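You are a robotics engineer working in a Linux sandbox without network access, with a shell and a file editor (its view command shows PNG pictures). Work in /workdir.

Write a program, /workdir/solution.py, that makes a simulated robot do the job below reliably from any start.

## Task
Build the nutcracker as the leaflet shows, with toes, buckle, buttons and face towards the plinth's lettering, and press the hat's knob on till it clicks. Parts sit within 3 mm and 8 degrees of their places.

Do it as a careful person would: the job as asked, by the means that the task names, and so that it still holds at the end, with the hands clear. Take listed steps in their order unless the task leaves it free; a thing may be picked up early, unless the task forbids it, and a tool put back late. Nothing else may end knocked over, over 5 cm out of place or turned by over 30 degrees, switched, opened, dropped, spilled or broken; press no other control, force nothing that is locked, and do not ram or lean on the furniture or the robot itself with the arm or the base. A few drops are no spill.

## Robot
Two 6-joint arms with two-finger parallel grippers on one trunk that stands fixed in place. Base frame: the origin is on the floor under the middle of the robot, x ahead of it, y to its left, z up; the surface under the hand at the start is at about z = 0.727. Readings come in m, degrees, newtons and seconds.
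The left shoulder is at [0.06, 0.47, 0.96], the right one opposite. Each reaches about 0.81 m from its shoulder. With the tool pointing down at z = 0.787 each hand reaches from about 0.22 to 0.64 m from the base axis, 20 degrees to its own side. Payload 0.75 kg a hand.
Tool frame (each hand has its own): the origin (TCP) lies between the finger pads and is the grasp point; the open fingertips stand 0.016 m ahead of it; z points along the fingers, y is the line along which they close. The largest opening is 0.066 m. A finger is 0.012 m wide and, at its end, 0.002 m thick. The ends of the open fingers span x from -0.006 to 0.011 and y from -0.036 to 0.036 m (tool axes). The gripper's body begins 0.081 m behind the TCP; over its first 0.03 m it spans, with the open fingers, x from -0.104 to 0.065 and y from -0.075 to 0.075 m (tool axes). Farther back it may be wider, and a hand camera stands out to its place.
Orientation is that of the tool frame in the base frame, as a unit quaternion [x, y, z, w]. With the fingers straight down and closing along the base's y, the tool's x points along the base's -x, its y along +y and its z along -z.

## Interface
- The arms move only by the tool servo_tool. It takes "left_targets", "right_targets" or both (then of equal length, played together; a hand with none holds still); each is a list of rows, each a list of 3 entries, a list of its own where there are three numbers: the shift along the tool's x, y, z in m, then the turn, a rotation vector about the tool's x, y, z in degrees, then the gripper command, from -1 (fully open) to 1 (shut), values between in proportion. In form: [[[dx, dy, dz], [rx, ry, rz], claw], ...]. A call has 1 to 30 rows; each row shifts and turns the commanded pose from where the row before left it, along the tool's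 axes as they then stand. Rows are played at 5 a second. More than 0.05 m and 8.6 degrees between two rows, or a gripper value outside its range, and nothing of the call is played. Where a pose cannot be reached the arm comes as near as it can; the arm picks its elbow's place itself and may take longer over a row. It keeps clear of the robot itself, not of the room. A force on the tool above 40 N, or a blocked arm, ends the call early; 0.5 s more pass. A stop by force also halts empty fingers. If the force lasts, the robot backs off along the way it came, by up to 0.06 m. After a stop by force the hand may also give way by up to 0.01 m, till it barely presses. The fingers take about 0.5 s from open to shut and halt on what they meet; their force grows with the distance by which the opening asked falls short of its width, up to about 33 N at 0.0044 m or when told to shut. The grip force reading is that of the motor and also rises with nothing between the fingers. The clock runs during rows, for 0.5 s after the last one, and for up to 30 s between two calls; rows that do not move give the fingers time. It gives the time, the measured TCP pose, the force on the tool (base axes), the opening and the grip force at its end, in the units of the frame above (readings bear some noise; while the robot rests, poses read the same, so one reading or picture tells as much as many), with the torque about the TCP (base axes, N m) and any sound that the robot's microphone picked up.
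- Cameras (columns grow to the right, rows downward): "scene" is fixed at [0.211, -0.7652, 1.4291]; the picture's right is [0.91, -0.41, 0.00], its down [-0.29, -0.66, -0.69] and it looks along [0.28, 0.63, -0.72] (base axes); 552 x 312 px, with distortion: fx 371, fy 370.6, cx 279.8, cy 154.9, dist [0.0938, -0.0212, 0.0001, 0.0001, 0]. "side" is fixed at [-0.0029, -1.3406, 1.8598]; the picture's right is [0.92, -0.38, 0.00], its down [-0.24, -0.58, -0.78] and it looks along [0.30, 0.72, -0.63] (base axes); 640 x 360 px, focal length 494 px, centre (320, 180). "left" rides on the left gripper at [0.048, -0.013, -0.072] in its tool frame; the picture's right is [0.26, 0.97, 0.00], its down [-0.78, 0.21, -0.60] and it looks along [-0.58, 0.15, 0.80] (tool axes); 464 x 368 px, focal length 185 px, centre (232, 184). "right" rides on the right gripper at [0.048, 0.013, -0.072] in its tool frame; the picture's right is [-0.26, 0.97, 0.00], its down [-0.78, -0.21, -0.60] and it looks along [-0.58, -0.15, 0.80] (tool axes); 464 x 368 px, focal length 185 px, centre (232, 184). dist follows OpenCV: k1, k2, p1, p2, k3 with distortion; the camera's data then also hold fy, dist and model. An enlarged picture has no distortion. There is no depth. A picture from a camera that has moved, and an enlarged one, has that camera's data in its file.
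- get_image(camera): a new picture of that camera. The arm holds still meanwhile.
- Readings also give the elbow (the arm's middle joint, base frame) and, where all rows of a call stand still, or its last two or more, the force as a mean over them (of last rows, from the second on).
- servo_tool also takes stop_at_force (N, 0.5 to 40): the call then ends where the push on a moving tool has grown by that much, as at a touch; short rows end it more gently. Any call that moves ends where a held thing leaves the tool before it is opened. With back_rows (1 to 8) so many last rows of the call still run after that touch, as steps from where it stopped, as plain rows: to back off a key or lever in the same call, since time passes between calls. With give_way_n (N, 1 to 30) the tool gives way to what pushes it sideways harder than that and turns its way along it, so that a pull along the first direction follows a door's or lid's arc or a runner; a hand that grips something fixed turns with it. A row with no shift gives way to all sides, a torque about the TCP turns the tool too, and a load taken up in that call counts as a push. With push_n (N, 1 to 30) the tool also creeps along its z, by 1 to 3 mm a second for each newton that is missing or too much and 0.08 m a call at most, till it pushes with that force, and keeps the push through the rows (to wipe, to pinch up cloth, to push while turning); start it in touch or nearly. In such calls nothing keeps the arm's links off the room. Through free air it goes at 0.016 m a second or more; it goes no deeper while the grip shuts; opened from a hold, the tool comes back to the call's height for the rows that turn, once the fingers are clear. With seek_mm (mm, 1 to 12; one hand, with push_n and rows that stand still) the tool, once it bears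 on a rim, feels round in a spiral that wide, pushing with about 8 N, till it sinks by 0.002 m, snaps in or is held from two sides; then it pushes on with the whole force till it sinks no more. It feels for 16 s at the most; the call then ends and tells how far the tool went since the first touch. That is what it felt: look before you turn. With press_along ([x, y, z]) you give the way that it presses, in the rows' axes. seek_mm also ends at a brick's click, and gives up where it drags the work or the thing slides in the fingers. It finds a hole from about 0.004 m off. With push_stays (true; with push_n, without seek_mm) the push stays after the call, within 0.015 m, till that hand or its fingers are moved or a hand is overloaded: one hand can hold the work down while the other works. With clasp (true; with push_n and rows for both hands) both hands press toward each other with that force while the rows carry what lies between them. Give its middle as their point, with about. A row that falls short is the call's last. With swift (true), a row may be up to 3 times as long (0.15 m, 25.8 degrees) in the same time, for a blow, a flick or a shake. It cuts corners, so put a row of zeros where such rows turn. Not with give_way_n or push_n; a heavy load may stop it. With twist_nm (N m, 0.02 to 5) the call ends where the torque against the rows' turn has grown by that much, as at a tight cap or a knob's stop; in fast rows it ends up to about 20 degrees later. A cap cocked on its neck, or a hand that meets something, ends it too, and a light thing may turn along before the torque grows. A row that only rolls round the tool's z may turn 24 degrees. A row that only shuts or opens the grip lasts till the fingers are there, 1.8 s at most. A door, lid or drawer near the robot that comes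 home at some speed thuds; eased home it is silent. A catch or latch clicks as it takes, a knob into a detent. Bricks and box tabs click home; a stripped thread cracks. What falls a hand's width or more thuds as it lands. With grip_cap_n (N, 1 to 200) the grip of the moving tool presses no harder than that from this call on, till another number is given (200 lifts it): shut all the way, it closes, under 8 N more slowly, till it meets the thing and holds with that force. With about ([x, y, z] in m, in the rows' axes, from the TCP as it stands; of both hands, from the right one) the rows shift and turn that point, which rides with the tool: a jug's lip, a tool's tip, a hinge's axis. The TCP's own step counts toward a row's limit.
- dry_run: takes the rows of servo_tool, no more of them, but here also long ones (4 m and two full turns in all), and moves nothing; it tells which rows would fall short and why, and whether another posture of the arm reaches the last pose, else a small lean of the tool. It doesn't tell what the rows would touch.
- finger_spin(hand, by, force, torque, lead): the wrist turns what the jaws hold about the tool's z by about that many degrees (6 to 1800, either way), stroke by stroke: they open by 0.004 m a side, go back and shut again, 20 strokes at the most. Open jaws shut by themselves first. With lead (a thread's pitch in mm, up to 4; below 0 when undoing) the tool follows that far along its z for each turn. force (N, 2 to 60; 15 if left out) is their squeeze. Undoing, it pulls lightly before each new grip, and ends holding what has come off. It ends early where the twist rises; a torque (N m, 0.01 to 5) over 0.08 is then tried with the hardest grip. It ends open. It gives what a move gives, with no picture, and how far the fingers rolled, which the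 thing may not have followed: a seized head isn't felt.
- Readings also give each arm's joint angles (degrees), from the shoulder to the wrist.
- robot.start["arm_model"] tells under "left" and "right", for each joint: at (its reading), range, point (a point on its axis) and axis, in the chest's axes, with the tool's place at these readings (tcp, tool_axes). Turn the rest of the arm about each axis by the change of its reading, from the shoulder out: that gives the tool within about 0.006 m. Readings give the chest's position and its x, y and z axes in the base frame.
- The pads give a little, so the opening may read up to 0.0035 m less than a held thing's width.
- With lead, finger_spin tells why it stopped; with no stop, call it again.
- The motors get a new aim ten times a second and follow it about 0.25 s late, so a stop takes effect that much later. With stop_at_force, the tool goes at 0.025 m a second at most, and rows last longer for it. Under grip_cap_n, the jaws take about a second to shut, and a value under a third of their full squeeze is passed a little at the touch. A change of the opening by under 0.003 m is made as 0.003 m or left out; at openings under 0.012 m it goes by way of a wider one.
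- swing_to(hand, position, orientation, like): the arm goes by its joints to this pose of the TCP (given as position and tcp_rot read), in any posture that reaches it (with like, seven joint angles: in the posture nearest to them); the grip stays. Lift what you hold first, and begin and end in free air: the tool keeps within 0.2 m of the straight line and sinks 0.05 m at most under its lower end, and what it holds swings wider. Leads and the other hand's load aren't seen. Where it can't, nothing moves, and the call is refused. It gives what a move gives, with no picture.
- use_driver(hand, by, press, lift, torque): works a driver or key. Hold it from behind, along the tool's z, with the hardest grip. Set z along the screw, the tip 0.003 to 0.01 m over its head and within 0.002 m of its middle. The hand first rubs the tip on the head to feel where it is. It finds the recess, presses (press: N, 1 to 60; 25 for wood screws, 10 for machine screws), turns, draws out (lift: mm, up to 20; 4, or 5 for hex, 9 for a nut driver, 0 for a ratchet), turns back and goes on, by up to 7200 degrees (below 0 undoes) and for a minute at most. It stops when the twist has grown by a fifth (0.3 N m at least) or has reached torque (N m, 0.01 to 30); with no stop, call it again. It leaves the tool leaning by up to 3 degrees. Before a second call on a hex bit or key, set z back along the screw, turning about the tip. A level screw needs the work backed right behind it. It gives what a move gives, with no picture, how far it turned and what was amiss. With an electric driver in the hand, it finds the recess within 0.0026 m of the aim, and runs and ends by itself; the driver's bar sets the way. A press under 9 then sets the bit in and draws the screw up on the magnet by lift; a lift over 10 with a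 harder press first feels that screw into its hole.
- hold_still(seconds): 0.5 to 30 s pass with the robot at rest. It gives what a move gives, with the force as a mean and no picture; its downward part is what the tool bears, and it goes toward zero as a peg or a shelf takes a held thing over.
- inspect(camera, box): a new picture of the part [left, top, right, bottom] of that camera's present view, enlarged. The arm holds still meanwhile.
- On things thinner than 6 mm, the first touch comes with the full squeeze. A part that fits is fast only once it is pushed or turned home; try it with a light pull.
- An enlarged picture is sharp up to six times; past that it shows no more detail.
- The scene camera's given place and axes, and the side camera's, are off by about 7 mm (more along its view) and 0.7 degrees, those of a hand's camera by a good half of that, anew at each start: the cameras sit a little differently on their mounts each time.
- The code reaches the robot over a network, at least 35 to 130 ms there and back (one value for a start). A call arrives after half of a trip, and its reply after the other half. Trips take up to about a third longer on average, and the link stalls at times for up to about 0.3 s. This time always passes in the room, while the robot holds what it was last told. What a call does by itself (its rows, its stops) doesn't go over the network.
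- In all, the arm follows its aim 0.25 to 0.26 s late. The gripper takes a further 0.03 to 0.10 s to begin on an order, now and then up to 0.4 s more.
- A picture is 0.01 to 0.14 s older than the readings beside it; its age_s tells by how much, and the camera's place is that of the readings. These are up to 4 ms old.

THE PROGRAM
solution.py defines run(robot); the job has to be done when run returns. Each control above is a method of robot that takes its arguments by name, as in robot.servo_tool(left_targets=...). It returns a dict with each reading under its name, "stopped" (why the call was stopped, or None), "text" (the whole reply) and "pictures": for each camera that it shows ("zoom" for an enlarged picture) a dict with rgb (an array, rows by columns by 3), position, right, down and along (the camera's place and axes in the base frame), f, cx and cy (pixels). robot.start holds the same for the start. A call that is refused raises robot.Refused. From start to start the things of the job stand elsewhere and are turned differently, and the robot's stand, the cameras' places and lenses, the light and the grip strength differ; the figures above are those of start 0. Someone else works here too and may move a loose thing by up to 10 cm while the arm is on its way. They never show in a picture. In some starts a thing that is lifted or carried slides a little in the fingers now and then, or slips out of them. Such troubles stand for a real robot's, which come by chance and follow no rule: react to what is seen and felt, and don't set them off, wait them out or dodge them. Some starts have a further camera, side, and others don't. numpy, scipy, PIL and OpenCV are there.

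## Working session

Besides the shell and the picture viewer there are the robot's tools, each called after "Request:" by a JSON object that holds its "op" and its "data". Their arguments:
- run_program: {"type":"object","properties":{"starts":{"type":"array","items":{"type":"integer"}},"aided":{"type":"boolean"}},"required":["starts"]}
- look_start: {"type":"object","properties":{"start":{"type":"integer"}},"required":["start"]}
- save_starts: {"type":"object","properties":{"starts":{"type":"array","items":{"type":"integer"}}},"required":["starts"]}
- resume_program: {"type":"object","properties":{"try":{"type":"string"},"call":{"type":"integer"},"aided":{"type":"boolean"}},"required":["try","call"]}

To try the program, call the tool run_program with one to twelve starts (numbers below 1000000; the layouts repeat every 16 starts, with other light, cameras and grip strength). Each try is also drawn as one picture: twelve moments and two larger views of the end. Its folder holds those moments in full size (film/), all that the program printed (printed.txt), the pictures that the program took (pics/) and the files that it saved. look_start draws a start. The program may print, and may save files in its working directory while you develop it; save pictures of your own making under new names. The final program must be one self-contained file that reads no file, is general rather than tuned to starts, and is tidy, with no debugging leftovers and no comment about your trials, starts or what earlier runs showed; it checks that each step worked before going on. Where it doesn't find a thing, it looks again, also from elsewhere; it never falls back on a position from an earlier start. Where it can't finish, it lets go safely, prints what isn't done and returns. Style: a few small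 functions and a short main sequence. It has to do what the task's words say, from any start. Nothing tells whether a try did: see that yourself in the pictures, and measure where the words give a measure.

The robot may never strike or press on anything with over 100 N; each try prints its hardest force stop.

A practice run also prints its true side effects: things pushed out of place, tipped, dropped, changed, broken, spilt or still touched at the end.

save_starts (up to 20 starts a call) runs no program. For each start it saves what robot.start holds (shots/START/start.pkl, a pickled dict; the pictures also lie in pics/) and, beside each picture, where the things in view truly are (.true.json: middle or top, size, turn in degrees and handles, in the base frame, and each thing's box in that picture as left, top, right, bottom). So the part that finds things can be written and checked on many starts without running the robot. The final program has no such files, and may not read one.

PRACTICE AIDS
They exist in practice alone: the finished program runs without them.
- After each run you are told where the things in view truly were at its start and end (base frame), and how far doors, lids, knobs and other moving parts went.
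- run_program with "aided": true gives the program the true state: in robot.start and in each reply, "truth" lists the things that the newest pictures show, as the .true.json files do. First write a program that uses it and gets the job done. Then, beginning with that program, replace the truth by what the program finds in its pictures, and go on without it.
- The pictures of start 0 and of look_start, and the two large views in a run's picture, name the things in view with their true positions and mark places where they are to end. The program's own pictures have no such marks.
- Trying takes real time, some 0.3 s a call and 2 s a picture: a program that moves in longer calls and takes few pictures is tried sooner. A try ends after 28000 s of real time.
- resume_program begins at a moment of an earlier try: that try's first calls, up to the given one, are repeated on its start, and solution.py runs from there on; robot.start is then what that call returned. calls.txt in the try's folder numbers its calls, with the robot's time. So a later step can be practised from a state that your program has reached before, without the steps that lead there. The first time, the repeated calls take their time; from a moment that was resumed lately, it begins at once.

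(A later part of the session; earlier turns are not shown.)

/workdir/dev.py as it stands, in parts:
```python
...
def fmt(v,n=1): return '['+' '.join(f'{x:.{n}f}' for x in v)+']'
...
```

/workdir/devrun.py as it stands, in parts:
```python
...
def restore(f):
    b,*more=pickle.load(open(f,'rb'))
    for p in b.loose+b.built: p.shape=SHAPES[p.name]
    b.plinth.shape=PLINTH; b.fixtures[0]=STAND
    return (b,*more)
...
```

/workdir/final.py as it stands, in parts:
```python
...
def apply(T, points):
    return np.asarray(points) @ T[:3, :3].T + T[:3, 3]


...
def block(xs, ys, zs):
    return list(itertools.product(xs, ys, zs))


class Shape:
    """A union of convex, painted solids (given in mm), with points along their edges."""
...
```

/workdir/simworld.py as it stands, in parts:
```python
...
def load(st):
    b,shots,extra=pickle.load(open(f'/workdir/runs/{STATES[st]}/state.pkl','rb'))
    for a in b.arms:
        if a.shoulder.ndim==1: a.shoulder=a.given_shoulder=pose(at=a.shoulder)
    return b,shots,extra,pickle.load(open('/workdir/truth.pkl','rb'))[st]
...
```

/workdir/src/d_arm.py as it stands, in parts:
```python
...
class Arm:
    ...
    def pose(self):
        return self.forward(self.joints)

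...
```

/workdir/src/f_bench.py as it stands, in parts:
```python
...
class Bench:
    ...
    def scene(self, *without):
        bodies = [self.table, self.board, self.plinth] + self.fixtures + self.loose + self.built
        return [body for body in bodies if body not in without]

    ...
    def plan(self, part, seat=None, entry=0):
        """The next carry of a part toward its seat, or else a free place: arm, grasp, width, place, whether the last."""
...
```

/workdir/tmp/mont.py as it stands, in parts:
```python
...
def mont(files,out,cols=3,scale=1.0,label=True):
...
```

Request:
{"op": "run_program", "data": {"starts": [232,264,280,296,329,330,331,332], "aided": true}}

```text
start 232: the program ran to its end; ended at 1887 s after 933 calls; force stops 0; side effects: none; picture: runs/042_start232/film.png
truly, at the start (base frame, m): green plinth middle [0.339, 0.186, 0.801], turned 27.0 degrees; black boot middle [0.294, 0.382, 0.759], turned -115.0 degrees; white leg middle [0.323, 0.298, 0.758], turned -32.0 degrees; black boot middle [0.436, 0.354, 0.759], turned -142.0 degrees; white leg middle [0.181, 0.405, 0.758], turned 15.0 degrees; belted coat skirt middle [0.397, 0.417, 0.756], turned 21.0 degrees; red chest middle [0.535, 0.023, 0.772], turned 28.0 degrees; red arm middle [0.605, -0.129, 0.765], turned -21.0 degrees; red arm middle [0.525, -0.138, 0.765], turned -33.0 degrees; painted head middle [0.326, -0.038, 0.764], turned 139.0 degrees; tall black hat middle [0.521, 0.257, 0.763], turned -93.0 degrees; blue drum middle [0.329, 0.474, 0.756], turned 36.0 degrees; gold hat knob middle [0.553, 0.106, 0.746], turned 176.0 degrees; grey project board middle [0.383, 0.2, 0.732], turned -78.0 degrees
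truly, at the end (base frame, m): green plinth middle [0.348, 0.188, 0.801], turned 25.0 degrees; black boot middle [0.334, 0.184, 0.789], turned 25.0 degrees; white leg middle [0.331, 0.191, 0.831], turned 29.0 degrees; black boot middle [0.36, 0.196, 0.789], turned 24.0 degrees; white leg middle [0.16, 0.405, 0.737], turned 99.0 degrees; belted coat skirt middle [0.411, 0.418, 0.756], turned 19.0 degrees; red chest middle [0.54, 0.02, 0.772], turned 27.0 degrees; red arm middle [0.605, -0.129, 0.765], turned -21.0 degrees; red arm middle [0.525, -0.138, 0.765], turned -33.0 degrees; painted head middle [0.408, -0.026, 0.765], turned 155.0 degrees; tall black hat middle [0.531, 0.254, 0.763], turned -95.0 degrees; blue drum middle [0.341, 0.476, 0.756], turned 35.0 degrees; gold hat knob middle [0.607, 0.106, 0.735], turned -153.0 degrees

start 264: the program ran to its end; ended at 1989 s after 1085 calls; force stops 0; side effects: none; picture: runs/042_start264/film.png
truly, at the start (base frame, m): green plinth middle [0.335, 0.188, 0.803], turned 27.0 degrees; black boot middle [0.289, 0.383, 0.761], turned -115.0 degrees; white leg middle [0.319, 0.299, 0.761], turned -31.0 degrees; black boot middle [0.431, 0.356, 0.761], turned -142.0 degrees; white leg middle [0.206, 0.402, 0.751], turned 81.0 degrees; belted coat skirt middle [0.393, 0.419, 0.758], turned 21.0 degrees; red chest middle [0.532, 0.025, 0.774], turned 29.0 degrees; red arm middle [0.604, -0.128, 0.767], turned -21.0 degrees; red arm middle [0.524, -0.138, 0.767], turned -33.0 degrees; painted head middle [0.323, -0.036, 0.767], turned 139.0 degrees; tall black hat middle [0.517, 0.26, 0.765], turned -93.0 degrees; blue drum middle [0.324, 0.476, 0.758], turned 36.0 degrees; gold hat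 knob middle [0.552, 0.108, 0.748], turned 173.0 degrees; grey project board middle [0.379, 0.202, 0.734], turned -77.0 degrees
truly, at the end (base frame, m): green plinth middle [0.335, 0.188, 0.803], turned 27.0 degrees; black boot middle [0.321, 0.184, 0.791], turned 26.0 degrees; white leg middle [0.318, 0.191, 0.832], turned 35.0 degrees; black boot middle [0.347, 0.197, 0.791], turned 29.0 degrees; white leg middle [0.343, 0.203, 0.832], turned -109.0 degrees; belted coat skirt middle [0.331, 0.197, 0.87], turned 27.0 degrees; red chest middle [0.331, 0.197, 0.91], turned 26.0 degrees; red arm middle [0.366, 0.214, 0.908], turned 24.0 degrees; red arm middle [0.296, 0.18, 0.908], turned 54.0 degrees; painted head middle [0.332, 0.194, 0.957], turned 27.0 degrees; tall black hat middle [0.331, 0.197, 0.998], turned -97.0 degrees; blue drum middle [0.395, 0.191, 0.78], turned 34.0 degrees; gold hat knob middle [0.331, 0.197, 1.026], turned 75.0 degrees

start 280: the program ran to its end; ended at 2162 s after 1214 calls; force stops 0; side effects: none; picture: runs/042_start280/film.png
truly, at the start (base frame, m): green plinth middle [0.335, 0.188, 0.812], turned 27.0 degrees; black boot middle [0.289, 0.384, 0.77], turned -115.0 degrees; white leg middle [0.319, 0.3, 0.769], turned -31.0 degrees; black boot middle [0.431, 0.356, 0.77], turned -142.0 degrees; white leg middle [0.223, 0.405, 0.76], turned 85.0 degrees; belted coat skirt middle [0.393, 0.42, 0.767], turned 21.0 degrees; red chest middle [0.532, 0.025, 0.783], turned 29.0 degrees; red arm middle [0.604, -0.128, 0.776], turned -21.0 degrees; red arm middle [0.524, -0.138, 0.776], turned -33.0 degrees; painted head middle [0.323, -0.036, 0.775], turned 139.0 degrees; tall black hat middle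 [0.517, 0.26, 0.774], turned -93.0 degrees; blue drum middle [0.324, 0.476, 0.767], turned 36.0 degrees; gold hat knob middle [0.552, 0.108, 0.757], turned 174.0 degrees; grey project board middle [0.379, 0.202, 0.743], turned -77.0 degrees; nutcracker leaflet middle [0.713, 0.131, 0.87], turned -76.0 degrees; red napkin middle [0.588, 0.655, 0.751], its own corners [[0.612, 0.696, 0.738], [0.691, 0.642, 0.742], [0.606, 0.514, 0.738], [0.474, 0.749, 0.739]], 38% lying open
truly, at the end (base frame, m): green plinth middle [0.334, 0.189, 0.812], turned 27.0 degrees; black boot middle [0.321, 0.186, 0.8], turned 27.0 degrees; white leg middle [0.318, 0.192, 0.841], turned 35.0 degrees; black boot middle [0.346, 0.198, 0.8], turned 26.0 degrees; white leg middle [0.343, 0.205, 0.841], turned -109.0 degrees; belted coat skirt middle [0.33, 0.198, 0.878], turned 27.0 degrees; red chest middle [0.33, 0.199, 0.918], turned 27.0 degrees; red arm middle [0.365, 0.217, 0.917], turned 26.0 degrees; red arm middle [0.295, 0.181, 0.917], turned -36.0 degrees; painted head middle [0.331, 0.196, 0.966], turned 27.0 degrees; tall black hat middle [0.329, 0.199, 1.006], turned -96.0 degrees; blue drum middle [0.395, 0.192, 0.789], turned 33.0 degrees; gold hat knob middle [0.329, 0.199, 1.035], turned 79.0 degrees

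start 296: the program ran to its end; ended at 2194 s after 1204 calls; force stops 0; side effects: none; picture: runs/042_start296/film.png
truly, at the start (base frame, m): green plinth middle [0.335, 0.188, 0.802], turned 27.0 degrees; black boot middle [0.289, 0.383, 0.76], turned -115.0 degrees; white leg middle [0.319, 0.299, 0.759], turned -31.0 degrees; black boot middle [0.432, 0.356, 0.76], turned -142.0 degrees; white leg middle [0.21, 0.42, 0.75], turned -65.0 degrees; belted coat skirt middle [0.393, 0.419, 0.757], turned 21.0 degrees; red chest middle [0.532, 0.025, 0.773], turned 29.0 degrees; red arm middle [0.604, -0.128, 0.766], turned -21.0 degrees; red arm middle [0.524, -0.138, 0.766], turned -33.0 degrees; painted head middle [0.323, -0.036, 0.765], turned 139.0 degrees; tall black hat middle [0.517, 0.259, 0.764], turned -93.0 degrees; blue drum middle [0.324, 0.476, 0.757], turned 36.0 degrees; gold hat knob middle [0.6, 0.12, 0.735], turned -148.0 degrees; grey project board middle [0.379, 0.202, 0.733], turned -77.0 degrees; nutcracker leaflet middle [0.713, 0.131, 0.86], turned -76.0 degrees
truly, at the end (base frame, m): green plinth middle [0.337, 0.187, 0.802], turned 27.0 degrees; black boot middle [0.324, 0.183, 0.79], turned 27.0 degrees; white leg middle [0.32, 0.19, 0.831], turned -105.0 degrees; black boot middle [0.349, 0.196, 0.79], turned 27.0 degrees; white leg middle [0.345, 0.203, 0.831], turned -158.0 degrees; belted coat skirt middle [0.333, 0.196, 0.868], turned 28.0 degrees; red chest middle [0.333, 0.196, 0.908], turned 28.0 degrees; red arm middle [0.367, 0.214, 0.907], turned -152.0 degrees; red arm middle [0.298, 0.178, 0.907], turned 55.0 degrees; painted head middle [0.334, 0.193, 0.956], turned 28.0 degrees;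 tall black hat middle [0.333, 0.196, 0.996], turned -95.0 degrees; blue drum middle [0.305, 0.423, 0.757], turned 40.0 degrees; gold hat knob middle [0.6, 0.12, 0.735], turned -148.0 degrees

start 329: the program ran to its end; ended at 1954 s after 1103 calls; force stops 0; side effects: none; picture: runs/042_start329/film.png
truly, at the start (base frame, m): green plinth middle [0.422, 0.022, 0.799], turned -82.0 degrees; black boot middle [0.555, 0.035, 0.757], turned -135.0 degrees; white leg middle [0.401, 0.171, 0.757], turned -82.0 degrees; black boot middle [0.295, 0.148, 0.757], turned 4.0 degrees; white leg middle [0.311, 0.205, 0.757], turned 138.0 degrees; belted coat skirt middle [0.289, 0.028, 0.754], turned 4.0 degrees; red chest middle [0.559, -0.171, 0.77], turned 85.0 degrees; red arm middle [0.358, -0.363, 0.763], turned -61.0 degrees; red arm middle [0.443, -0.377, 0.763], turned -113.0 degrees; painted head middle [0.462, -0.149, 0.763], turned -41.0 degrees; tall black hat middle [0.373, -0.153, 0.761], turned 72.0 degrees; blue drum middle [0.469, 0.356, 0.754], turned 19.0 degrees; gold hat knob middle [0.363, -0.097, 0.744], turned 121.0 degrees; grey project board middle [0.422, 0.022, 0.73], turned -82.0 degrees
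truly, at the end (base frame, m): green plinth middle [0.423, 0.024, 0.799], turned -81.0 degrees; black boot middle [0.423, 0.038, 0.787], turned -82.0 degrees; white leg middle [0.43, 0.039, 0.828], turned -166.0 degrees; black boot middle [0.427, 0.01, 0.787], turned -83.0 degrees; white leg middle [0.435, 0.011, 0.828], turned -52.0 degrees; belted coat skirt middle [0.433, 0.025, 0.866], turned -81.0 degrees; red chest middle [0.432, 0.025, 0.906], turned -81.0 degrees; red arm middle [0.426, 0.064, 0.904], turned -91.0 degrees; red arm middle [0.438, -0.013, 0.904], turned 6.0 degrees; painted head middle [0.429, 0.025, 0.953], turned -81.0 degrees; tall black hat middle [0.432, 0.026, 0.994], turned 11.0 degrees; blue drum middle [0.406, -0.035, 0.776], turned 78.0 degrees; gold hat knob middle [0.432, 0.026, 1.022], turned -164.0 degrees

start 330: the program ran to its end; ended at 1989 s after 1146 calls; force stops 0; side effects: none; picture: runs/042_start330/film.png
truly, at the start (base frame, m): green plinth middle [0.511, -0.048, 0.809], turned -38.0 degrees; black boot middle [0.353, -0.055, 0.767], turned -8.0 degrees; white leg middle [0.485, 0.097, 0.766], turned 111.0 degrees; black boot middle [0.299, 0.238, 0.767], turned -120.0 degrees; white leg middle [0.344, -0.141, 0.766], turned 113.0 degrees; belted coat skirt middle [0.564, 0.139, 0.764], turned -58.0 degrees; red chest middle [0.592, -0.218, 0.78], turned -82.0 degrees; red arm middle [0.572, -0.395, 0.773], turned 72.0 degrees; red arm middle [0.461, -0.331, 0.777], turned -82.0 degrees; painted head middle [0.47, -0.237, 0.772], turned 111.0 degrees; tall black hat middle [0.383, -0.282, 0.771], turned 45.0 degrees; blue drum middle [0.412, 0.215, 0.764], turned -73.0 degrees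; gold hat knob middle [0.543, -0.19, 0.754], turned 77.0 degrees; grey project board middle [0.478, -0.041, 0.74], turned -82.0 degrees
truly, at the end (base frame, m): green plinth middle [0.51, -0.047, 0.809], turned -38.0 degrees; black boot middle [0.501, -0.036, 0.797], turned -38.0 degrees; white leg middle [0.505, -0.03, 0.838], turned 133.0 degrees; black boot middle [0.523, -0.054, 0.797], turned -37.0 degrees; white leg middle [0.528, -0.048, 0.838], turned 144.0 degrees; belted coat skirt middle [0.517, -0.039, 0.875], turned -39.0 degrees; red chest middle [0.517, -0.039, 0.915], turned -39.0 degrees; red arm middle [0.548, -0.064, 0.914], turned 143.0 degrees; red arm middle [0.487, -0.015, 0.914], turned 20.0 degrees; painted head middle [0.515, -0.042, 0.963], turned -39.0 degrees; tall black hat middle [0.517, -0.039, 1.003], turned -14.0 degrees; blue drum middle [0.538, -0.1, 0.786], turned 128.0 degrees; gold hat knob middle [0.517, -0.039, 1.032], turned -103.0 degrees

start 331: the program ran to its end; ended at 2159 s after 1187 calls; force stops 0; side effects: none; picture: runs/042_start331/film.png
truly, at the start (base frame, m): green plinth middle [0.428, 0.029, 0.8], turned -64.0 degrees; black boot middle [0.565, 0.058, 0.759], turned 171.0 degrees; white leg middle [0.453, 0.173, 0.758], turned -153.0 degrees; black boot middle [0.333, 0.171, 0.759], turned 143.0 degrees; white leg middle [0.552, 0.148, 0.758], turned 80.0 degrees; belted coat skirt middle [0.586, 0.292, 0.755], turned 108.0 degrees; red chest middle [0.596, -0.079, 0.771], turned -6.0 degrees; red arm middle [0.385, -0.327, 0.765], turned 11.0 degrees; red arm middle [0.529, -0.341, 0.765], turned 9.0 degrees; painted head middle [0.572, -0.191, 0.764], turned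 -4.0 degrees; tall black hat middle [0.435, -0.162, 0.762], turned -123.0 degrees; blue drum middle [0.423, 0.322, 0.756], turned -100.0 degrees; gold hat knob middle [0.316, -0.033, 0.746], turned 6.0 degrees; grey project board middle [0.445, 0.035, 0.732], turned -88.0 degrees
truly, at the end (base frame, m): green plinth middle [0.43, 0.027, 0.8], turned -64.0 degrees; black boot middle [0.426, 0.041, 0.789], turned -64.0 degrees; white leg middle [0.432, 0.044, 0.829], turned -102.0 degrees; black boot middle [0.438, 0.016, 0.788], turned -63.0 degrees; white leg middle [0.445, 0.019, 0.829], turned 45.0 degrees; belted coat skirt middle [0.439, 0.032, 0.867], turned -63.0 degrees; red chest middle [0.439, 0.031, 0.907], turned -63.0 degrees; red arm middle [0.421, 0.066, 0.905], turned 109.0 degrees; red arm middle [0.457, -0.003, 0.905], turned 100.0 degrees; painted head middle [0.436, 0.03, 0.954], turned -63.0 degrees; tall black hat middle [0.439, 0.031, 0.995], turned -53.0 degrees; blue drum middle [0.431, -0.033, 0.778], turned -37.0 degrees; gold hat knob middle [0.439, 0.031, 1.023], turned -155.0 degrees

start 332: the program ran to its end; ended at 2468 s after 1335 calls; force stops 0; side effects: none; picture: runs/042_start332/film.png
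truly, at the start (base frame, m): green plinth middle [0.476, 0.001, 0.81], turned -100.0 degrees; black boot middle [0.393, 0.318, 0.769], turned 60.0 degrees; white leg middle [0.501, 0.149, 0.768], turned -100.0 degrees; black boot middle [0.599, 0.166, 0.769], turned -5.0 degrees; white leg middle [0.406, 0.241, 0.768], turned 158.0 degrees; belted coat skirt middle [0.358, 0.137, 0.765], turned 65.0 degrees; red chest middle [0.549, -0.211, 0.781], turned 174.0 degrees; red arm middle [0.547, -0.38, 0.775], turned 140.0 degrees; red arm middle [0.349, -0.344, 0.775], turned -86.0 degrees; painted head middle [0.595, -0.113, 0.774], turned 81.0 degrees; tall black hat middle [0.307, -0.099, 0.772], turned -91.0 degrees; blue drum middle [0.521, 0.324, 0.766], turned 156.0 degrees; gold hat knob middle [0.445, -0.193, 0.756], turned 151.0 degrees; grey project board middle [0.476, 0.001, 0.742], turned -100.0 degrees; nutcracker leaflet middle [0.778, -0.184, 0.869], turned -90.0 degrees
truly, at the end (base frame, m): green plinth middle [0.477, 0.001, 0.81], turned -99.0 degrees; black boot middle [0.477, -0.014, 0.799], turned -98.0 degrees; white leg middle [0.489, 0.013, 0.84], turned -160.0 degrees; black boot middle [0.481, 0.014, 0.799], turned -98.0 degrees; white leg middle [0.484, -0.015, 0.84], turned 29.0 degrees; belted coat skirt middle [0.487, -0.001, 0.877], turned -99.0 degrees; red chest middle [0.487, -0.001, 0.917], turned -99.0 degrees; red arm middle [0.481, -0.039, 0.916], turned -129.0 degrees; red arm middle [0.493, 0.038, 0.916], turned -124.0 degrees; painted head middle [0.484, 0.0, 0.965], turned -99.0 degrees; tall black hat middle [0.487, -0.001, 1.005], turned -161.0 degrees; blue drum middle [0.444, -0.05, 0.788], turned -173.0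 degrees; gold hat knob middle [0.487, -0.001, 1.033], turned -179.0 degrees
```

```bash
cd /workdir; ./py tmp/audit.py 042 | cut -c1-260; grep -n -A40 "== 3 leg" runs/042_start232/log.txt | head -60 | cut -c1-200
```

```text
232 | 4e:head7(23mm59d) ; votes [0.00 0.77] ; Trouble: no grasp takes the leg to its place. ; votes [0.27 0.00] ; Trouble: no grasp takes the leg to its place. ; votes [0.00 0.37] ; Trouble: no grasp takes the leg to its place. ; VERDICT FAIL bo1/+0 bo1/-1 le1
264 | votes [0.00 -0.28] ; lag 9 ; lag 8 ; lag 7 ; OK ; c1082
280 | votes [0.00 -0.31] ; chest:settle[ 0.9 -0.9  1.9] ; lag 7 ; 49s:arm57/32(1mm0d) ; head:settle[-0.3 -1.1  2.1] ; knob:settle[ 0.8 -0.6 -0.4] ; OK ; c1211
296 | votes [0.00 -0.26] ; Trouble: no grasp takes the knob to its place. ; Trouble: no grasp takes the knob to its place. ; Trouble: no grasp takes the knob to its place. ; VERDICT FAIL bo1/+0 bo1/+0 le1 le1 sk1/+1 ch1/+1 ar1 ar1 he1/+1 ha1 kn402t90 dr252 ; c
329 | boot:stir2 ; leg:stir3 ; skirt:stir2 ; drum:settle[-0.4  0.3 -0.5] ; OK ; c1100
330 | 6s:boot61/67(1mm7d) ; leg:stir2 ; 31r:skirt27(0mm1d) ; chest:settle[-0.7  0.2  1.4] ; drum:settle[-0.7 -0.9 -1. ] ; OK ; c1143
331 | 6r:boot30(1mm1d) ; leg:stir6 ; 32r:skirt1(2mm15d) ; Trouble: the skirt is no longer in its place. ; 46s:chest48/56(4mm2d) ; 62s:head58/61(4mm7d) ; OK ; c1184
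332 | 4r:boot23(1mm1d) ; 6s:boot66/60(13mm20d) ; Trouble: the boot has shifted too far in the fingers. ; SITS boot [-0.1 -0.0 0.2 4.7] ; boot:stir3 ; boot:tries2 ; 93r:drum30(0mm1d) ; OK ; c1332
114:== 3 leg call 533 pics 162 t 1020 cpu 296 wall 1363
115-other 0.419 0.15
116-other 0.419 0.37
117-obs28 examine leg:0.42 [1.2 -1.5 1.0 -0.7 4.0 2.2] alt [0.97]
118-ring 0.85 36 0.057
119-votes [0.00 0.77]
120-Trouble: no grasp takes the leg to its place.
121-work 0.568 [0.2 0.2 0.7]
122-survey arm60 arm58 leg51(t84) skirt46 hat45 chest40 drum38 head37 knob30(t92) cpu 528
123-other 0.477 0.429
124-other 0.477 0.15
125-obs29 examine skirt:0.48 [0.5 -0.7 -1.3 0.6 -1.9 179.5] alt [0.96]
126-obs30 examine skirt:0.56 [-0.0 0.0 0.0 -0.4 0.3 -179.9] alt [0.88]
127-obs31 examine hat:0.67 [0.2 -0.8 -0.6 -0.4 -0.2 -0.0] alt [0.00]
128-obs32 examine chest:0.56 [0.4 -1.3 -0.1 -0.0 -0.1 -0.2] alt [0.84]
129-obs33 examine drum:0.60 [0.8 0.1 -1.0 0.5 0.7 -0.0] alt [0.00]
130-obs34 examine head:0.63 [-0.4 -0.7 -0.6 0.3 0.5 0.0] alt [0.00]
131-obs35 examine knob:0.63 [-0.9 0.2 -0.7 1.6 0.8 -0.5] alt [0.00]
132:== 3 leg call 691 pics 218 t 1388 cpu 542 wall 1892
133-obs36 examine leg:0.55 [41.0 5.7 2.3 11.0 -12.3 -176.8] alt [1.00]
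134-ring 0.80 33 0.034
135-votes [0.27 0.00]
136-Trouble: no grasp takes the leg to its place.
137-work 0.555 [-0.1 -0.0 -0.6]
138-survey arm60 arm59 leg54(t95) hat46 skirt44 drum41 chest39 head36(t88) knob35(t95) cpu 782
139-obs37 examine hat:0.61 [-0.1 -0.2 -0.0 -0.6 0.2 0.0] alt [0.00]
140-other 0.482 0.425
141-other 0.482 0.108
142-obs38 examine skirt:0.48 [0.2 -0.7 -0.8 -1.3 0.5 -0.2] alt [0.83]
143-obs39 examine drum:0.57 [0.7 -0.5 -0.8 -0.9 0.4 -0.0] alt [0.00]
144-obs40 examine chest:0.72 [0.1 -0.5 0.1 -0.0 -0.3 0.1] alt [0.80]
145-other 0.138 0.442
146-other 0.442 0.118
147-obs41 examine head:0.44 [-1.0 -21.3 -20.6 -3.2 121.4 -124.6] alt [1.00]
148-obs42 examine knob:0.69 [1.0 0.5 -0.5 4.9 2.6 10.5] alt [0.00]
149:== 3 leg call 839 pics 273 t 1718 cpu 795 wall 2415
150-other 0.464 0.081
151-other 0.464 0.401
152-obs43 examine leg:0.46 [-38.8 -7.0 -1.4 9.8 -12.3 -177.4] alt [0.98]
153-ring 0.82 36 0.038
154-votes [0.00 0.37]
155-Trouble: no grasp takes the leg to its place.
156-VERDICT FAIL bo1/+0 bo1/-1 le1 le28 sk257/-6 ch297/+2 ar410 ar406 he298/+130 ha305 kn402t90 dr296
157-== end call 930 pics 316 cpu 819 wall 2579 mem 821
```

```bash
cd /workdir && grep -n -A40 "== 10 knob" runs/042_start296/log.txt | head -60 | cut -c1-200; grep survey runs/042_start296/log.txt
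```

```text
254:== 10 knob call 975 pics 234 t 1797 cpu 162 wall 2184
255-obs72 examine knob:0.62 [-0.0 -0.4 0.4 0.2 0.2 0.2] alt [0.00]
256-Trouble: no grasp takes the knob to its place.
257-work 0.66 [0.2 0.2 1.6]
258-survey knob55(t91) drum51 cpu 180
259:== 10 knob call 1049 pics 272 t 1920 cpu 180 wall 2297
260-obs73 examine knob:0.64 [0.1 0.3 0.1 1.7 1.3 1.5] alt [0.00]
261-Trouble: no grasp takes the knob to its place.
262-work 0.614 [0.0 -0.3 0.2]
263-survey knob58(t91) drum51 cpu 198
264:== 10 knob call 1125 pics 310 t 2057 cpu 198 wall 2421
265-obs74 examine knob:0.58 [0.4 1.0 -0.1 0.9 0.6 3.0] alt [0.00]
266-Trouble: no grasp takes the knob to its place.
267-VERDICT FAIL bo1/+0 bo1/+0 le1 le1 sk1/+1 ch1/+1 ar1 ar1 he1/+1 ha1 kn402t90 dr252
268-== end call 1201 pics 348 cpu 207 wall 2541 mem 510
survey leg85(t93) leg77 arm74 boot72 arm68 skirt64 chest62 hat60 boot56 drum52 head45 knob37(t93) cpu 72
survey knob55(t91) drum51 cpu 180
survey knob58(t91) drum51 cpu 198
```

```bash
cd /workdir && ls runs/042_start296 | head -40; cat tmp/pc.py; grep -n "inspect" runs/042_start296/calls.txt | awk -F'[ :]+' '$2>974 && $2<1000' | cut -c1-150; cat src/b_parts.py
```

```text
calls.txt
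film
film.png
lag.pkl
log.txt
obs001.jpg
obs001.pkl
obs002.jpg
obs002.pkl
obs003.jpg
obs003.pkl
obs004.jpg
obs004.pkl
obs005.jpg
obs005.pkl
obs006.jpg
obs006.pkl
obs007.jpg
obs007.pkl
obs008.jpg
obs008.pkl
obs009.jpg
obs009.pkl
obs010.jpg
obs010.pkl
obs011.jpg
obs011.pkl
obs012.jpg
obs012.pkl
obs013.jpg
obs013.pkl
obs014.jpg
obs014.pkl
obs015.jpg
obs015.pkl
obs016.jpg
obs016.pkl
obs017.jpg
obs017.pkl
obs018.jpg
"""pc.py RUNDIR cols scale call.. : the pictures that these calls took"""
import sys,glob,cv2,numpy as np; sys.path.insert(0,'tmp'); from mont import mont
d=glob.glob(f'runs/{sys.argv[1].replace("_","_start")}')[0]; calls=[int(l.split()[0]) for l in open(d+'/calls.txt') if 'inspect' in l]; F=sorted(glob.glob(d+'/pics/*zoom*.png'),key=lambda f:int(f.split('/')[-1].split('_')[0])); P=[]
print(len(calls),len(F),F[:2])
for c in map(int,sys.argv[4:]):
    im=cv2.imread(F[calls.index(c)])[...,::-1].copy(); cv2.putText(im,str(c),(5,25),0,.9,(255,0,255),2); P.append(im)
mont(P,'tmp/o.jpg',int(sys.argv[2]),float(sys.argv[3]))
975:975 1797.2 s inspect
981:981 1812.6 s inspect
986:986 1827.3 s inspect
992:992 1852.4 s inspect
993:993 1852.6 s inspect
994:994 1852.7 s inspect
995:995 1852.8 s inspect
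999:999 1862.2 s inspect


# ---------------------------------------------------------------- the kit (mm; every front faces -y)

def disc(paint, radius, low, high, **more):
    return paint, lathe((radius, low), (radius, high), **more)


def peg(radius, low, high, at=(0, 0)):
    return 'wood', lathe((radius, low), (radius, high - 1.2), (radius - 1, high), at=at)


def stud(paint, angle, height, *profile):
    """A round solid that sticks out level from the axis, at an angle from the front."""
    return paint, apply(pose(Z * angle * DEG, height * Z) @ spin(X, np.pi / 2), lathe(*profile))


def wrapped(angles, heights):
    """Points on the side of the head."""
    return np.stack([21.3 * np.sin(angles * DEG), -21.3 * np.cos(angles * DEG), heights], -1)


def decal(paint, corners):
    """A patch of paint on the head, from its corners (angle, height)."""
    rim = np.linspace(corners, np.roll(corners, 1, 0), 4, endpoint=False).reshape(-1, 2)
    return paint, wrapped(*rim.T)


def slab(paint, xs, ys, zs, spacing=1000):
    return Shape(spacing, (paint, block(xs, ys, zs)))


SIDES = (-1, 1)
BOARD = slab('grey', (-330, 330), (-150, 150), (-12, 0), 5)
LEAFLET = Shape(1000, ('white', block((-215, 215), (-5, 40), (0, 22))),
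                ('white', block((-210, 210), (15, 195), (0,)) + block((-210, 210), (150, 195), (268,))))
PLINTH = Shape(2, ('green', block((-85, 85), (-59.9, 59.9), (0, 29.7))), disc('wood', 17.1, 20, 29.72, at=(55, -25)),
               *[peg(3, 29.7, 125, (14 * s, 10)) for s in SIDES])
TOE = (5.5, 0.3), (6.5, 0.5), (7.3, 1.05), (7.8, 1.85), (8, 2.8), (8, 8.5), (7.77, 9.7), (7.07, 10.75), (6, 11.45), (4.8, 11.7)
FACE = [(paint, np.array(corners) * (side, 1)) for paint, *corners in (
    ('black', (0, 17.3), (29, 16.1), (25, 19.5), (0, 20.6)), ('black', (29, 16.1), (42, 21.8), (25, 19.5)),
    ('black', (9, 35.3), (23, 36.8), (23, 38), (9, 36.4)), ('black', (38, 35.3), (23, 36.8), (23, 38), (38, 36.4)),
    ('red', (0, 9.2), (25, 9.2), (25, 15.6), (0, 15.6)), ('white', (0, 10.3), (22, 10.3), (22, 14.6), (0, 14.6)),
    ('blue', (18, 29), (29, 29), (29, 32), (18, 32))) for side in SIDES]
SHAPES = dict(
    boot=Shape(1, disc('black', 12, 0.3, 37), disc('gold', 12.5, 36, 41.8), disc('hole', 3.25, 0.28, 41.82),
               ('black', [point for at in itertools.product((-0.9, 0.9), (0, -19)) for point in lathe(*TOE, at=at)])),
    leg=Shape(1, ('white', lathe((10.8, 0), (11.6, 0.9), (11.6, 39), (10.8, 39.9))), disc('hole', 3.1, -0.02, 39.92),
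              disc('chalk', 10.8, -0.01, 1)),
    skirt=Shape(1, ('red', lathe((29, 0), (29, 23.5), (26, 24), oval=0.72)), disc('black', 29.25, 14.7, 23.5, oval=0.72),
                ('gold', block((-6, 6), (-22.4, -15), (14.3, 23.2))), ('wood', block((-9.9, 9.9), (-5.9, 5.9), (24.1, 34.5)))),
    chest=Shape(1, disc('red', 25.8, 0, 47, oval=0.77), peg(5, 54.7, 67),
                ('red', block((-52, 52), (-6.4, 6.4), (47, 54.7)) + block((-45.6, 45.6), (-12.8, 12.8), (47, 54.7))),
                *[disc('gold', 26.5, z - 0.8, z + 0.8, oval=0.77, arc=(-28, 28)) for z in (10, 23, 36)],
                *[disc('wood', 8.7, 48, 54.72, at=(39 * s, 0)) for s in SIDES],
                *[disc('none', 7.7, 46.98, 54.74, at=(39 * s, 0)) for s in SIDES]),
    arm=Shape(1, disc('white', 7.4, 0, 11.7), disc('gold', 7.4, 11.7, 16.6), disc('red', 7.4, 16.6, 62),
              ('gold', lathe((11, 62), (11, 74), (7, 78)))),
    head=Shape(1, disc('white', 21.15, 1, 41), ('pale', lathe((20, 0), (21.1, 1), (21.1, 41), (20.1, 42))), peg(5, 42, 52),
               disc('hole', 6, -0.04, 5), disc('skin', 21.22, 8.9, 40.8, arc=(-61, 61)), disc('red', 21.29, 9.2, 15.6, arc=(-25, 25)),
               stud('skin', 0, 23.6, (3, 20), (1.8, 26.8)), *[stud('blue', 23.4 * s, 30.4, (2.15, 20), (2.15, 21.3)) for s in SIDES],
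               *[decal(*patch) for patch in FACE[:4]], disc('white', 21.36, 10.3, 14.6, arc=(-22, 22))),
    hat=Shape(1, ('black', lathe((21, 0), (22, 1), (22, 38.9), (20.1, 41))), disc('black', 24, 0.9, 3.85),
              disc('gold', 22.05, 6.8, 12), disc('pale', 20.1, 30, 41.02), peg(3, 41, 49)),
    knob=Shape(0.8, ('gold', lathe((7, 0), (7.9, 1), (7.9, 13.5), (6.5, 17), (2, 23))), disc('hole', 3.4, -0.02, 5)),
    drum=Shape(1, ('gold', lathe((15.2, 0), (15.9, 3.7))), disc('blue', 15.9, 3.7, 30.7), disc('gold', 16, 30.7, 34.9),
               disc('white', 16, 34.9, 35)))

# Where each kind can be gripped, the best place first: the height on its axis, and its half widths there along x and y.
WAISTS = dict(boot=[(32, 12, 12)], leg=[(28, 11.6, 11.6), (15, 11.6, 11.6)], skirt=[(18, 29, 21.5), (32.5, 11.5, 11.5)],
              chest=[(34, 25.8, 20), (63, 5, 5)], arm=[(71, 11, 11)], head=[(28, 21, 21), (49, 5, 5)],
              hat=[(26, 22, 22)], knob=[(10, 8, 8)], drum=[(26, 16, 16)])
KEYED = ('boot', 'skirt', 'chest', 'head')

# The leaflet's steps: the part, what it goes on, its seat there, and how far it slides down to that seat.
STEPS = [('boot', 'plinth', (-14, 10, 30), 95), ('boot', 'plinth', (14, 10, 30), 95),
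         ('leg', 'plinth', (-14, 10, 72), 53), ('leg', 'plinth', (14, 10, 72), 53),
         ('skirt', 'plinth', (0, 10, 112), 13), ('chest', 'skirt', (0, 0, 24.3), 10.7),
         ('arm', 'chest', (-39, 0, -7), 62), ('arm', 'chest', (39, 0, -7), 62),
         ('head', 'chest', (0, 0, 55), 12), ('hat', 'head', (0, 0, 42), 10), ('knob', 'hat', (0, 0, 41), 8),
         ('drum', 'plinth', (55, -25, 22), 8)]
```

```bash
cd /workdir && ./py tmp/pc.py 042_296 2 1.5 981 986
```

```text
348 348 ['runs/042_start296/pics/008_zoom.png', 'runs/042_start296/pics/009_zoom.png']
```

View /workdir/tmp/o.jpg

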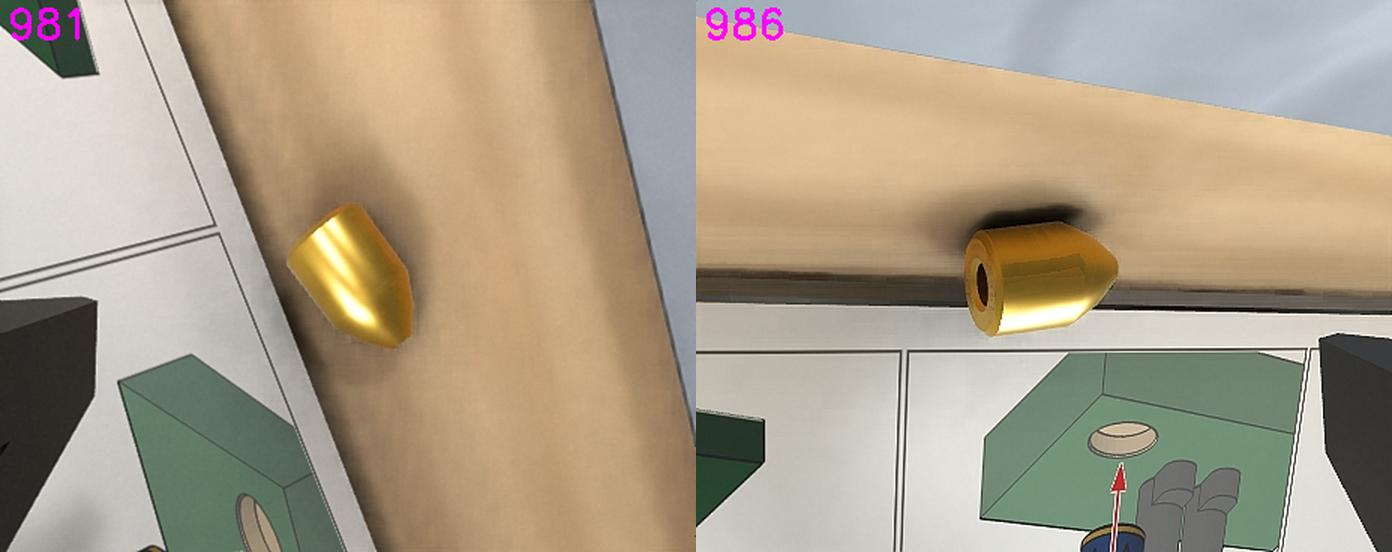

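View /workdir/runs/042_start296/film.png

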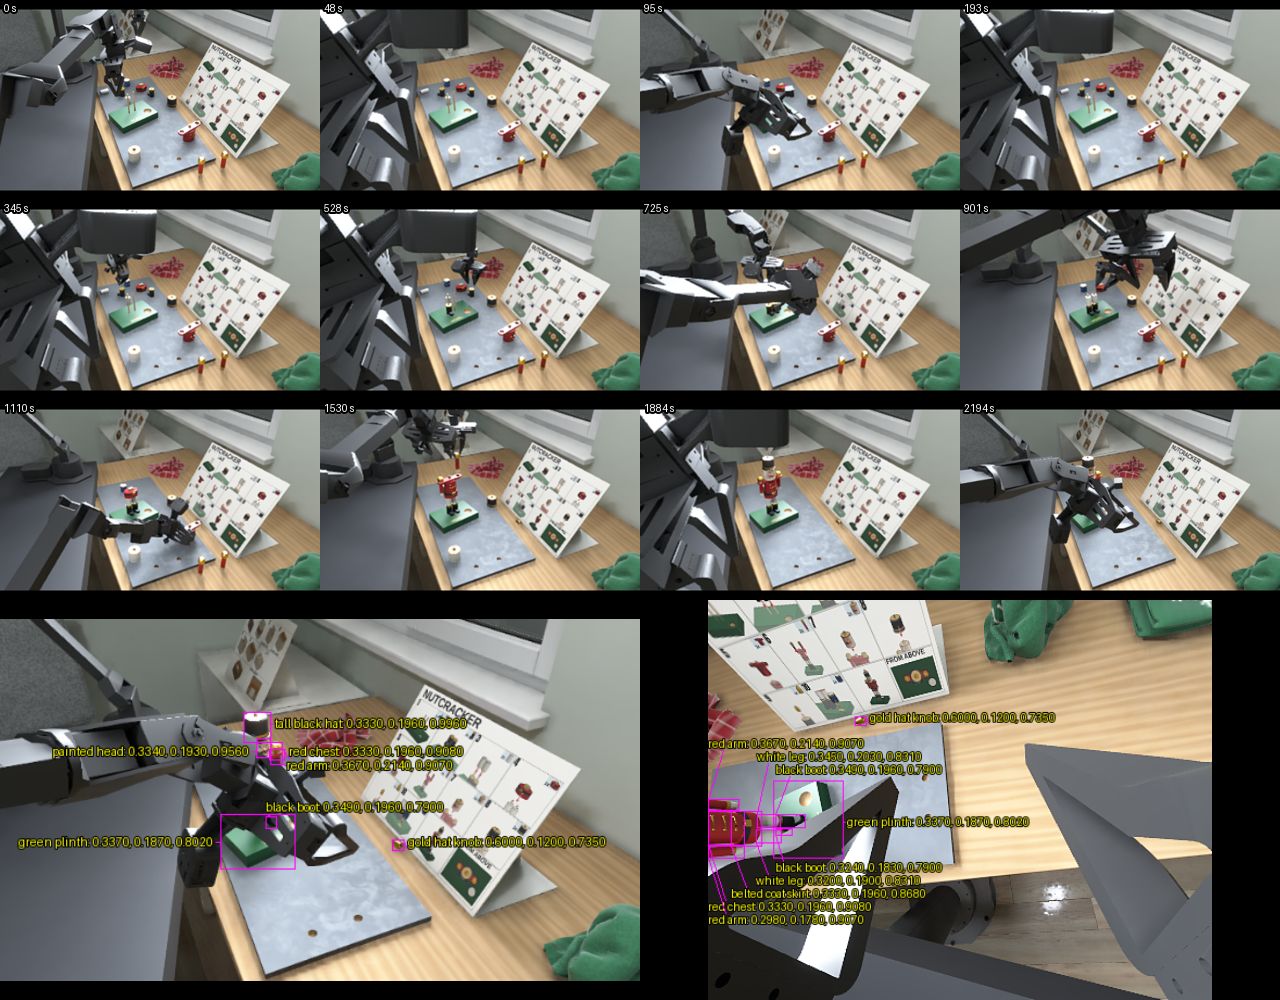

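```bash
cd /workdir && ls shots | tr '\n' ' '; cat tmp/mont.py; cat > tmp/k1.py <<'E'
from devrun import *
import json
for f in sorted(glob.glob('runs/042_start296/state*.pkl'),key=lambda f:int(f.split('state')[-1][:-4]))[-3:]+sorted(glob.glob('runs/042_start232/state*.pkl'))[-3:]:
    b=restore(f)[0]; L=b.fixtures[1]; k=[p for p in b.loose if p.name=='knob'][0]
    c=apply(inv(L.pose),k.corners)
    print(f,fmt(L.pose[:3,3]*1000),round(np.arctan2(L.pose[1,0],L.pose[0,0])/DEG,1),fmt(c.min(0)*1000),fmt(c.max(0)*1000),fmt((inv(L.pose)@k.pose)[:3,2],2))
for s in sorted(map(int,__import__('os').listdir('shots')))[:40]:
    for f in glob.glob(f'shots/{s}/pics/*.true.json'):
        J=json.load(open(f)); J=J if isinstance(J,list) else J.get('things',J)
        t=[t for t in J if 'leaflet' in t['name']]
        if t: print(s,{k:v for k,v in t[0].items() if k not in('name','box')}); break
E
./py tmp/k1.py | cut -c1-220 | head -30
```

```text
0 1 10 104 11 12 120 13 14 15 16 17 18 19 2 20 21 22 23 24 25 26 27 28 29 3 30 31 4 40 45 5 56 6 61 7 72 77 8 88 9 93 import sys
from PIL import Image, ImageDraw
def mont(files,out,cols=3,scale=1.0,label=True):
    ims=[Image.open(f).convert('RGB') if isinstance(f,str) else Image.fromarray(f) for f in files]
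    ims=[i.resize((int(i.width*scale),int(i.height*scale)),Image.LANCZOS) for i in ims]
    w=max(i.width for i in ims);h=max(i.height for i in ims)
    W=Image.new('RGB',(w*cols,h*((len(ims)+cols-1)//cols)))
    for j,i in enumerate(ims):
        W.paste(i,((j%cols)*w,(j//cols)*h))
        if label and isinstance(files[j],str): ImageDraw.Draw(W).text(((j%cols)*w+3,(j//cols)*h+3),files[j].split('/')[-1][:-4],fill=(255,255,0))
    W.save(out)
if __name__=='__main__':
    mont(sys.argv[4:],sys.argv[1],int(sys.argv[2]),float(sys.argv[3]))
runs/042_start296/state975.pkl [613.6 107.7 727.5] -76.2 [-28.8 -21.6 0.5] [-4.2 -2.9 16.1] [-0.95 -0.31 0.00]
runs/042_start296/state1049.pkl [614.9 103.6 727.7] -76.0 [-32.4 -21.3 0.4] [-7.8 -2.7 16.3] [-0.96 -0.29 -0.02]
runs/042_start296/state1125.pkl [614.5 102.9 727.7] -76.2 [-32.7 -21.1 0.0] [-8.1 -2.7 15.9] [-0.96 -0.26 -0.02]
runs/042_start232/state533.pkl [614.8 103.0 727.3] -76.1 [-18.0 -18.9 0.8] [6.5 -0.8 16.4] [-0.97 -0.23 -0.00]
runs/042_start232/state691.pkl [612.8 108.6 728.1] -76.2 [-12.4 -17.7 -0.5] [12.0 0.4 15.2] [-0.97 -0.24 0.00]
runs/042_start232/state839.pkl [613.4 109.5 726.9] -76.2 [-11.8 -18.9 1.0] [12.7 -0.7 16.6] [-0.97 -0.24 0.00]
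1 {'centre': [0.74, -0.046, 0.864], 'size': [0.42, 0.193, 0.265], 'yaw': -88.0, 'tilt': 0, 'foot_top_z': [0.732, 0.997]}
4 {'centre': [0.807, -0.126, 0.864], 'size': [0.42, 0.193, 0.265], 'yaw': -67.0, 'tilt': 0, 'foot_top_z': [0.731, 0.996]}
17 {'centre': [0.74, -0.046, 0.87], 'size': [0.42, 0.193, 0.265], 'yaw': -88.0, 'tilt': 0, 'foot_top_z': [0.737, 1.002]}
19 {'centre': [0.744, -0.091, 0.855], 'size': [0.42, 0.193, 0.265], 'yaw': -84.0, 'tilt': 0, 'foot_top_z': [0.723, 0.988]}
21 {'centre': [0.733, -0.276, 0.862], 'size': [0.42, 0.193, 0.265], 'yaw': -109.0, 'tilt': 0, 'foot_top_z': [0.729, 0.994]}
28 {'centre': [0.778, -0.184, 0.86], 'size': [0.42, 0.193, 0.265], 'yaw': -90.0, 'tilt': 0, 'foot_top_z': [0.727, 0.992]}
88 {'centre': [0.713, 0.131, 0.86], 'size': [0.42, 0.193, 0.265], 'yaw': -76.0, 'tilt': 0, 'foot_top_z': [0.727, 0.993]}
```

```bash
cd /workdir && cat > tmp/k2.py <<'E'
from devrun import *
for f in ('runs/042_start296/state975.pkl',):
    b=restore(f)[0]; L=b.fixtures[1]; k=[p for p in b.loose if p.name=='knob'][0]; K=k.pose
    kind,base,seat,e=b.step
    for front in (5,1,-2,-3):
        L.shape=Shape(1000,('white',block((-210,210),(front,195),(0,3))+block((-210,210),(front+133,195),(268,))))
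        print(front,end=' ')
        try: r=b.plan(k,base.pose@seat,e); print(fmt((k.pose@r[1])[:3,2],2),fmt((k.pose@r[1])[:3,1],2),r[2],fmt(r[3][:3,2]),fmt(r[3][:3,3],2))
        except Trouble as t: print(t)
E
./py tmp/k2.py
cat > tmp/k3.py <<'E'
import sys,glob,cv2; sys.path.insert(0,'tmp'); from mont import mont
P=[cv2.imread(glob.glob(f'shots/{s}/pics/*scene.png')[0])[:260,250:552,::-1].copy() for s in range(16)]
mont(P,'tmp/o.jpg',4,1.2)
E
./py tmp/k3.py
```

```text
5 plan knob:L70s(6.4) home
[0.31 -0.20 -0.93] [-0.84 -0.52 -0.17] 0.016 [0.0 -0.0 1.0] [0.33 0.19 1.01]
1 plan knob:L60s(13.6) home
[0.39 -0.35 -0.86] [-0.84 -0.52 -0.17] 0.016 [0.0 -0.0 1.0] [0.33 0.19 1.01]
-2 plan knob:L60fX(22.9) home
[0.51 -0.27 -0.82] [0.80 0.50 0.34] 0.016000000000000004 [0.0 -0.0 1.0] [0.33 0.19 1.01]
-3 plan knob:L60fX(31.7) home
[0.51 -0.27 -0.82] [0.80 0.50 0.34] 0.016000000000000004 [0.0 -0.0 1.0] [0.33 0.19 1.01]
```

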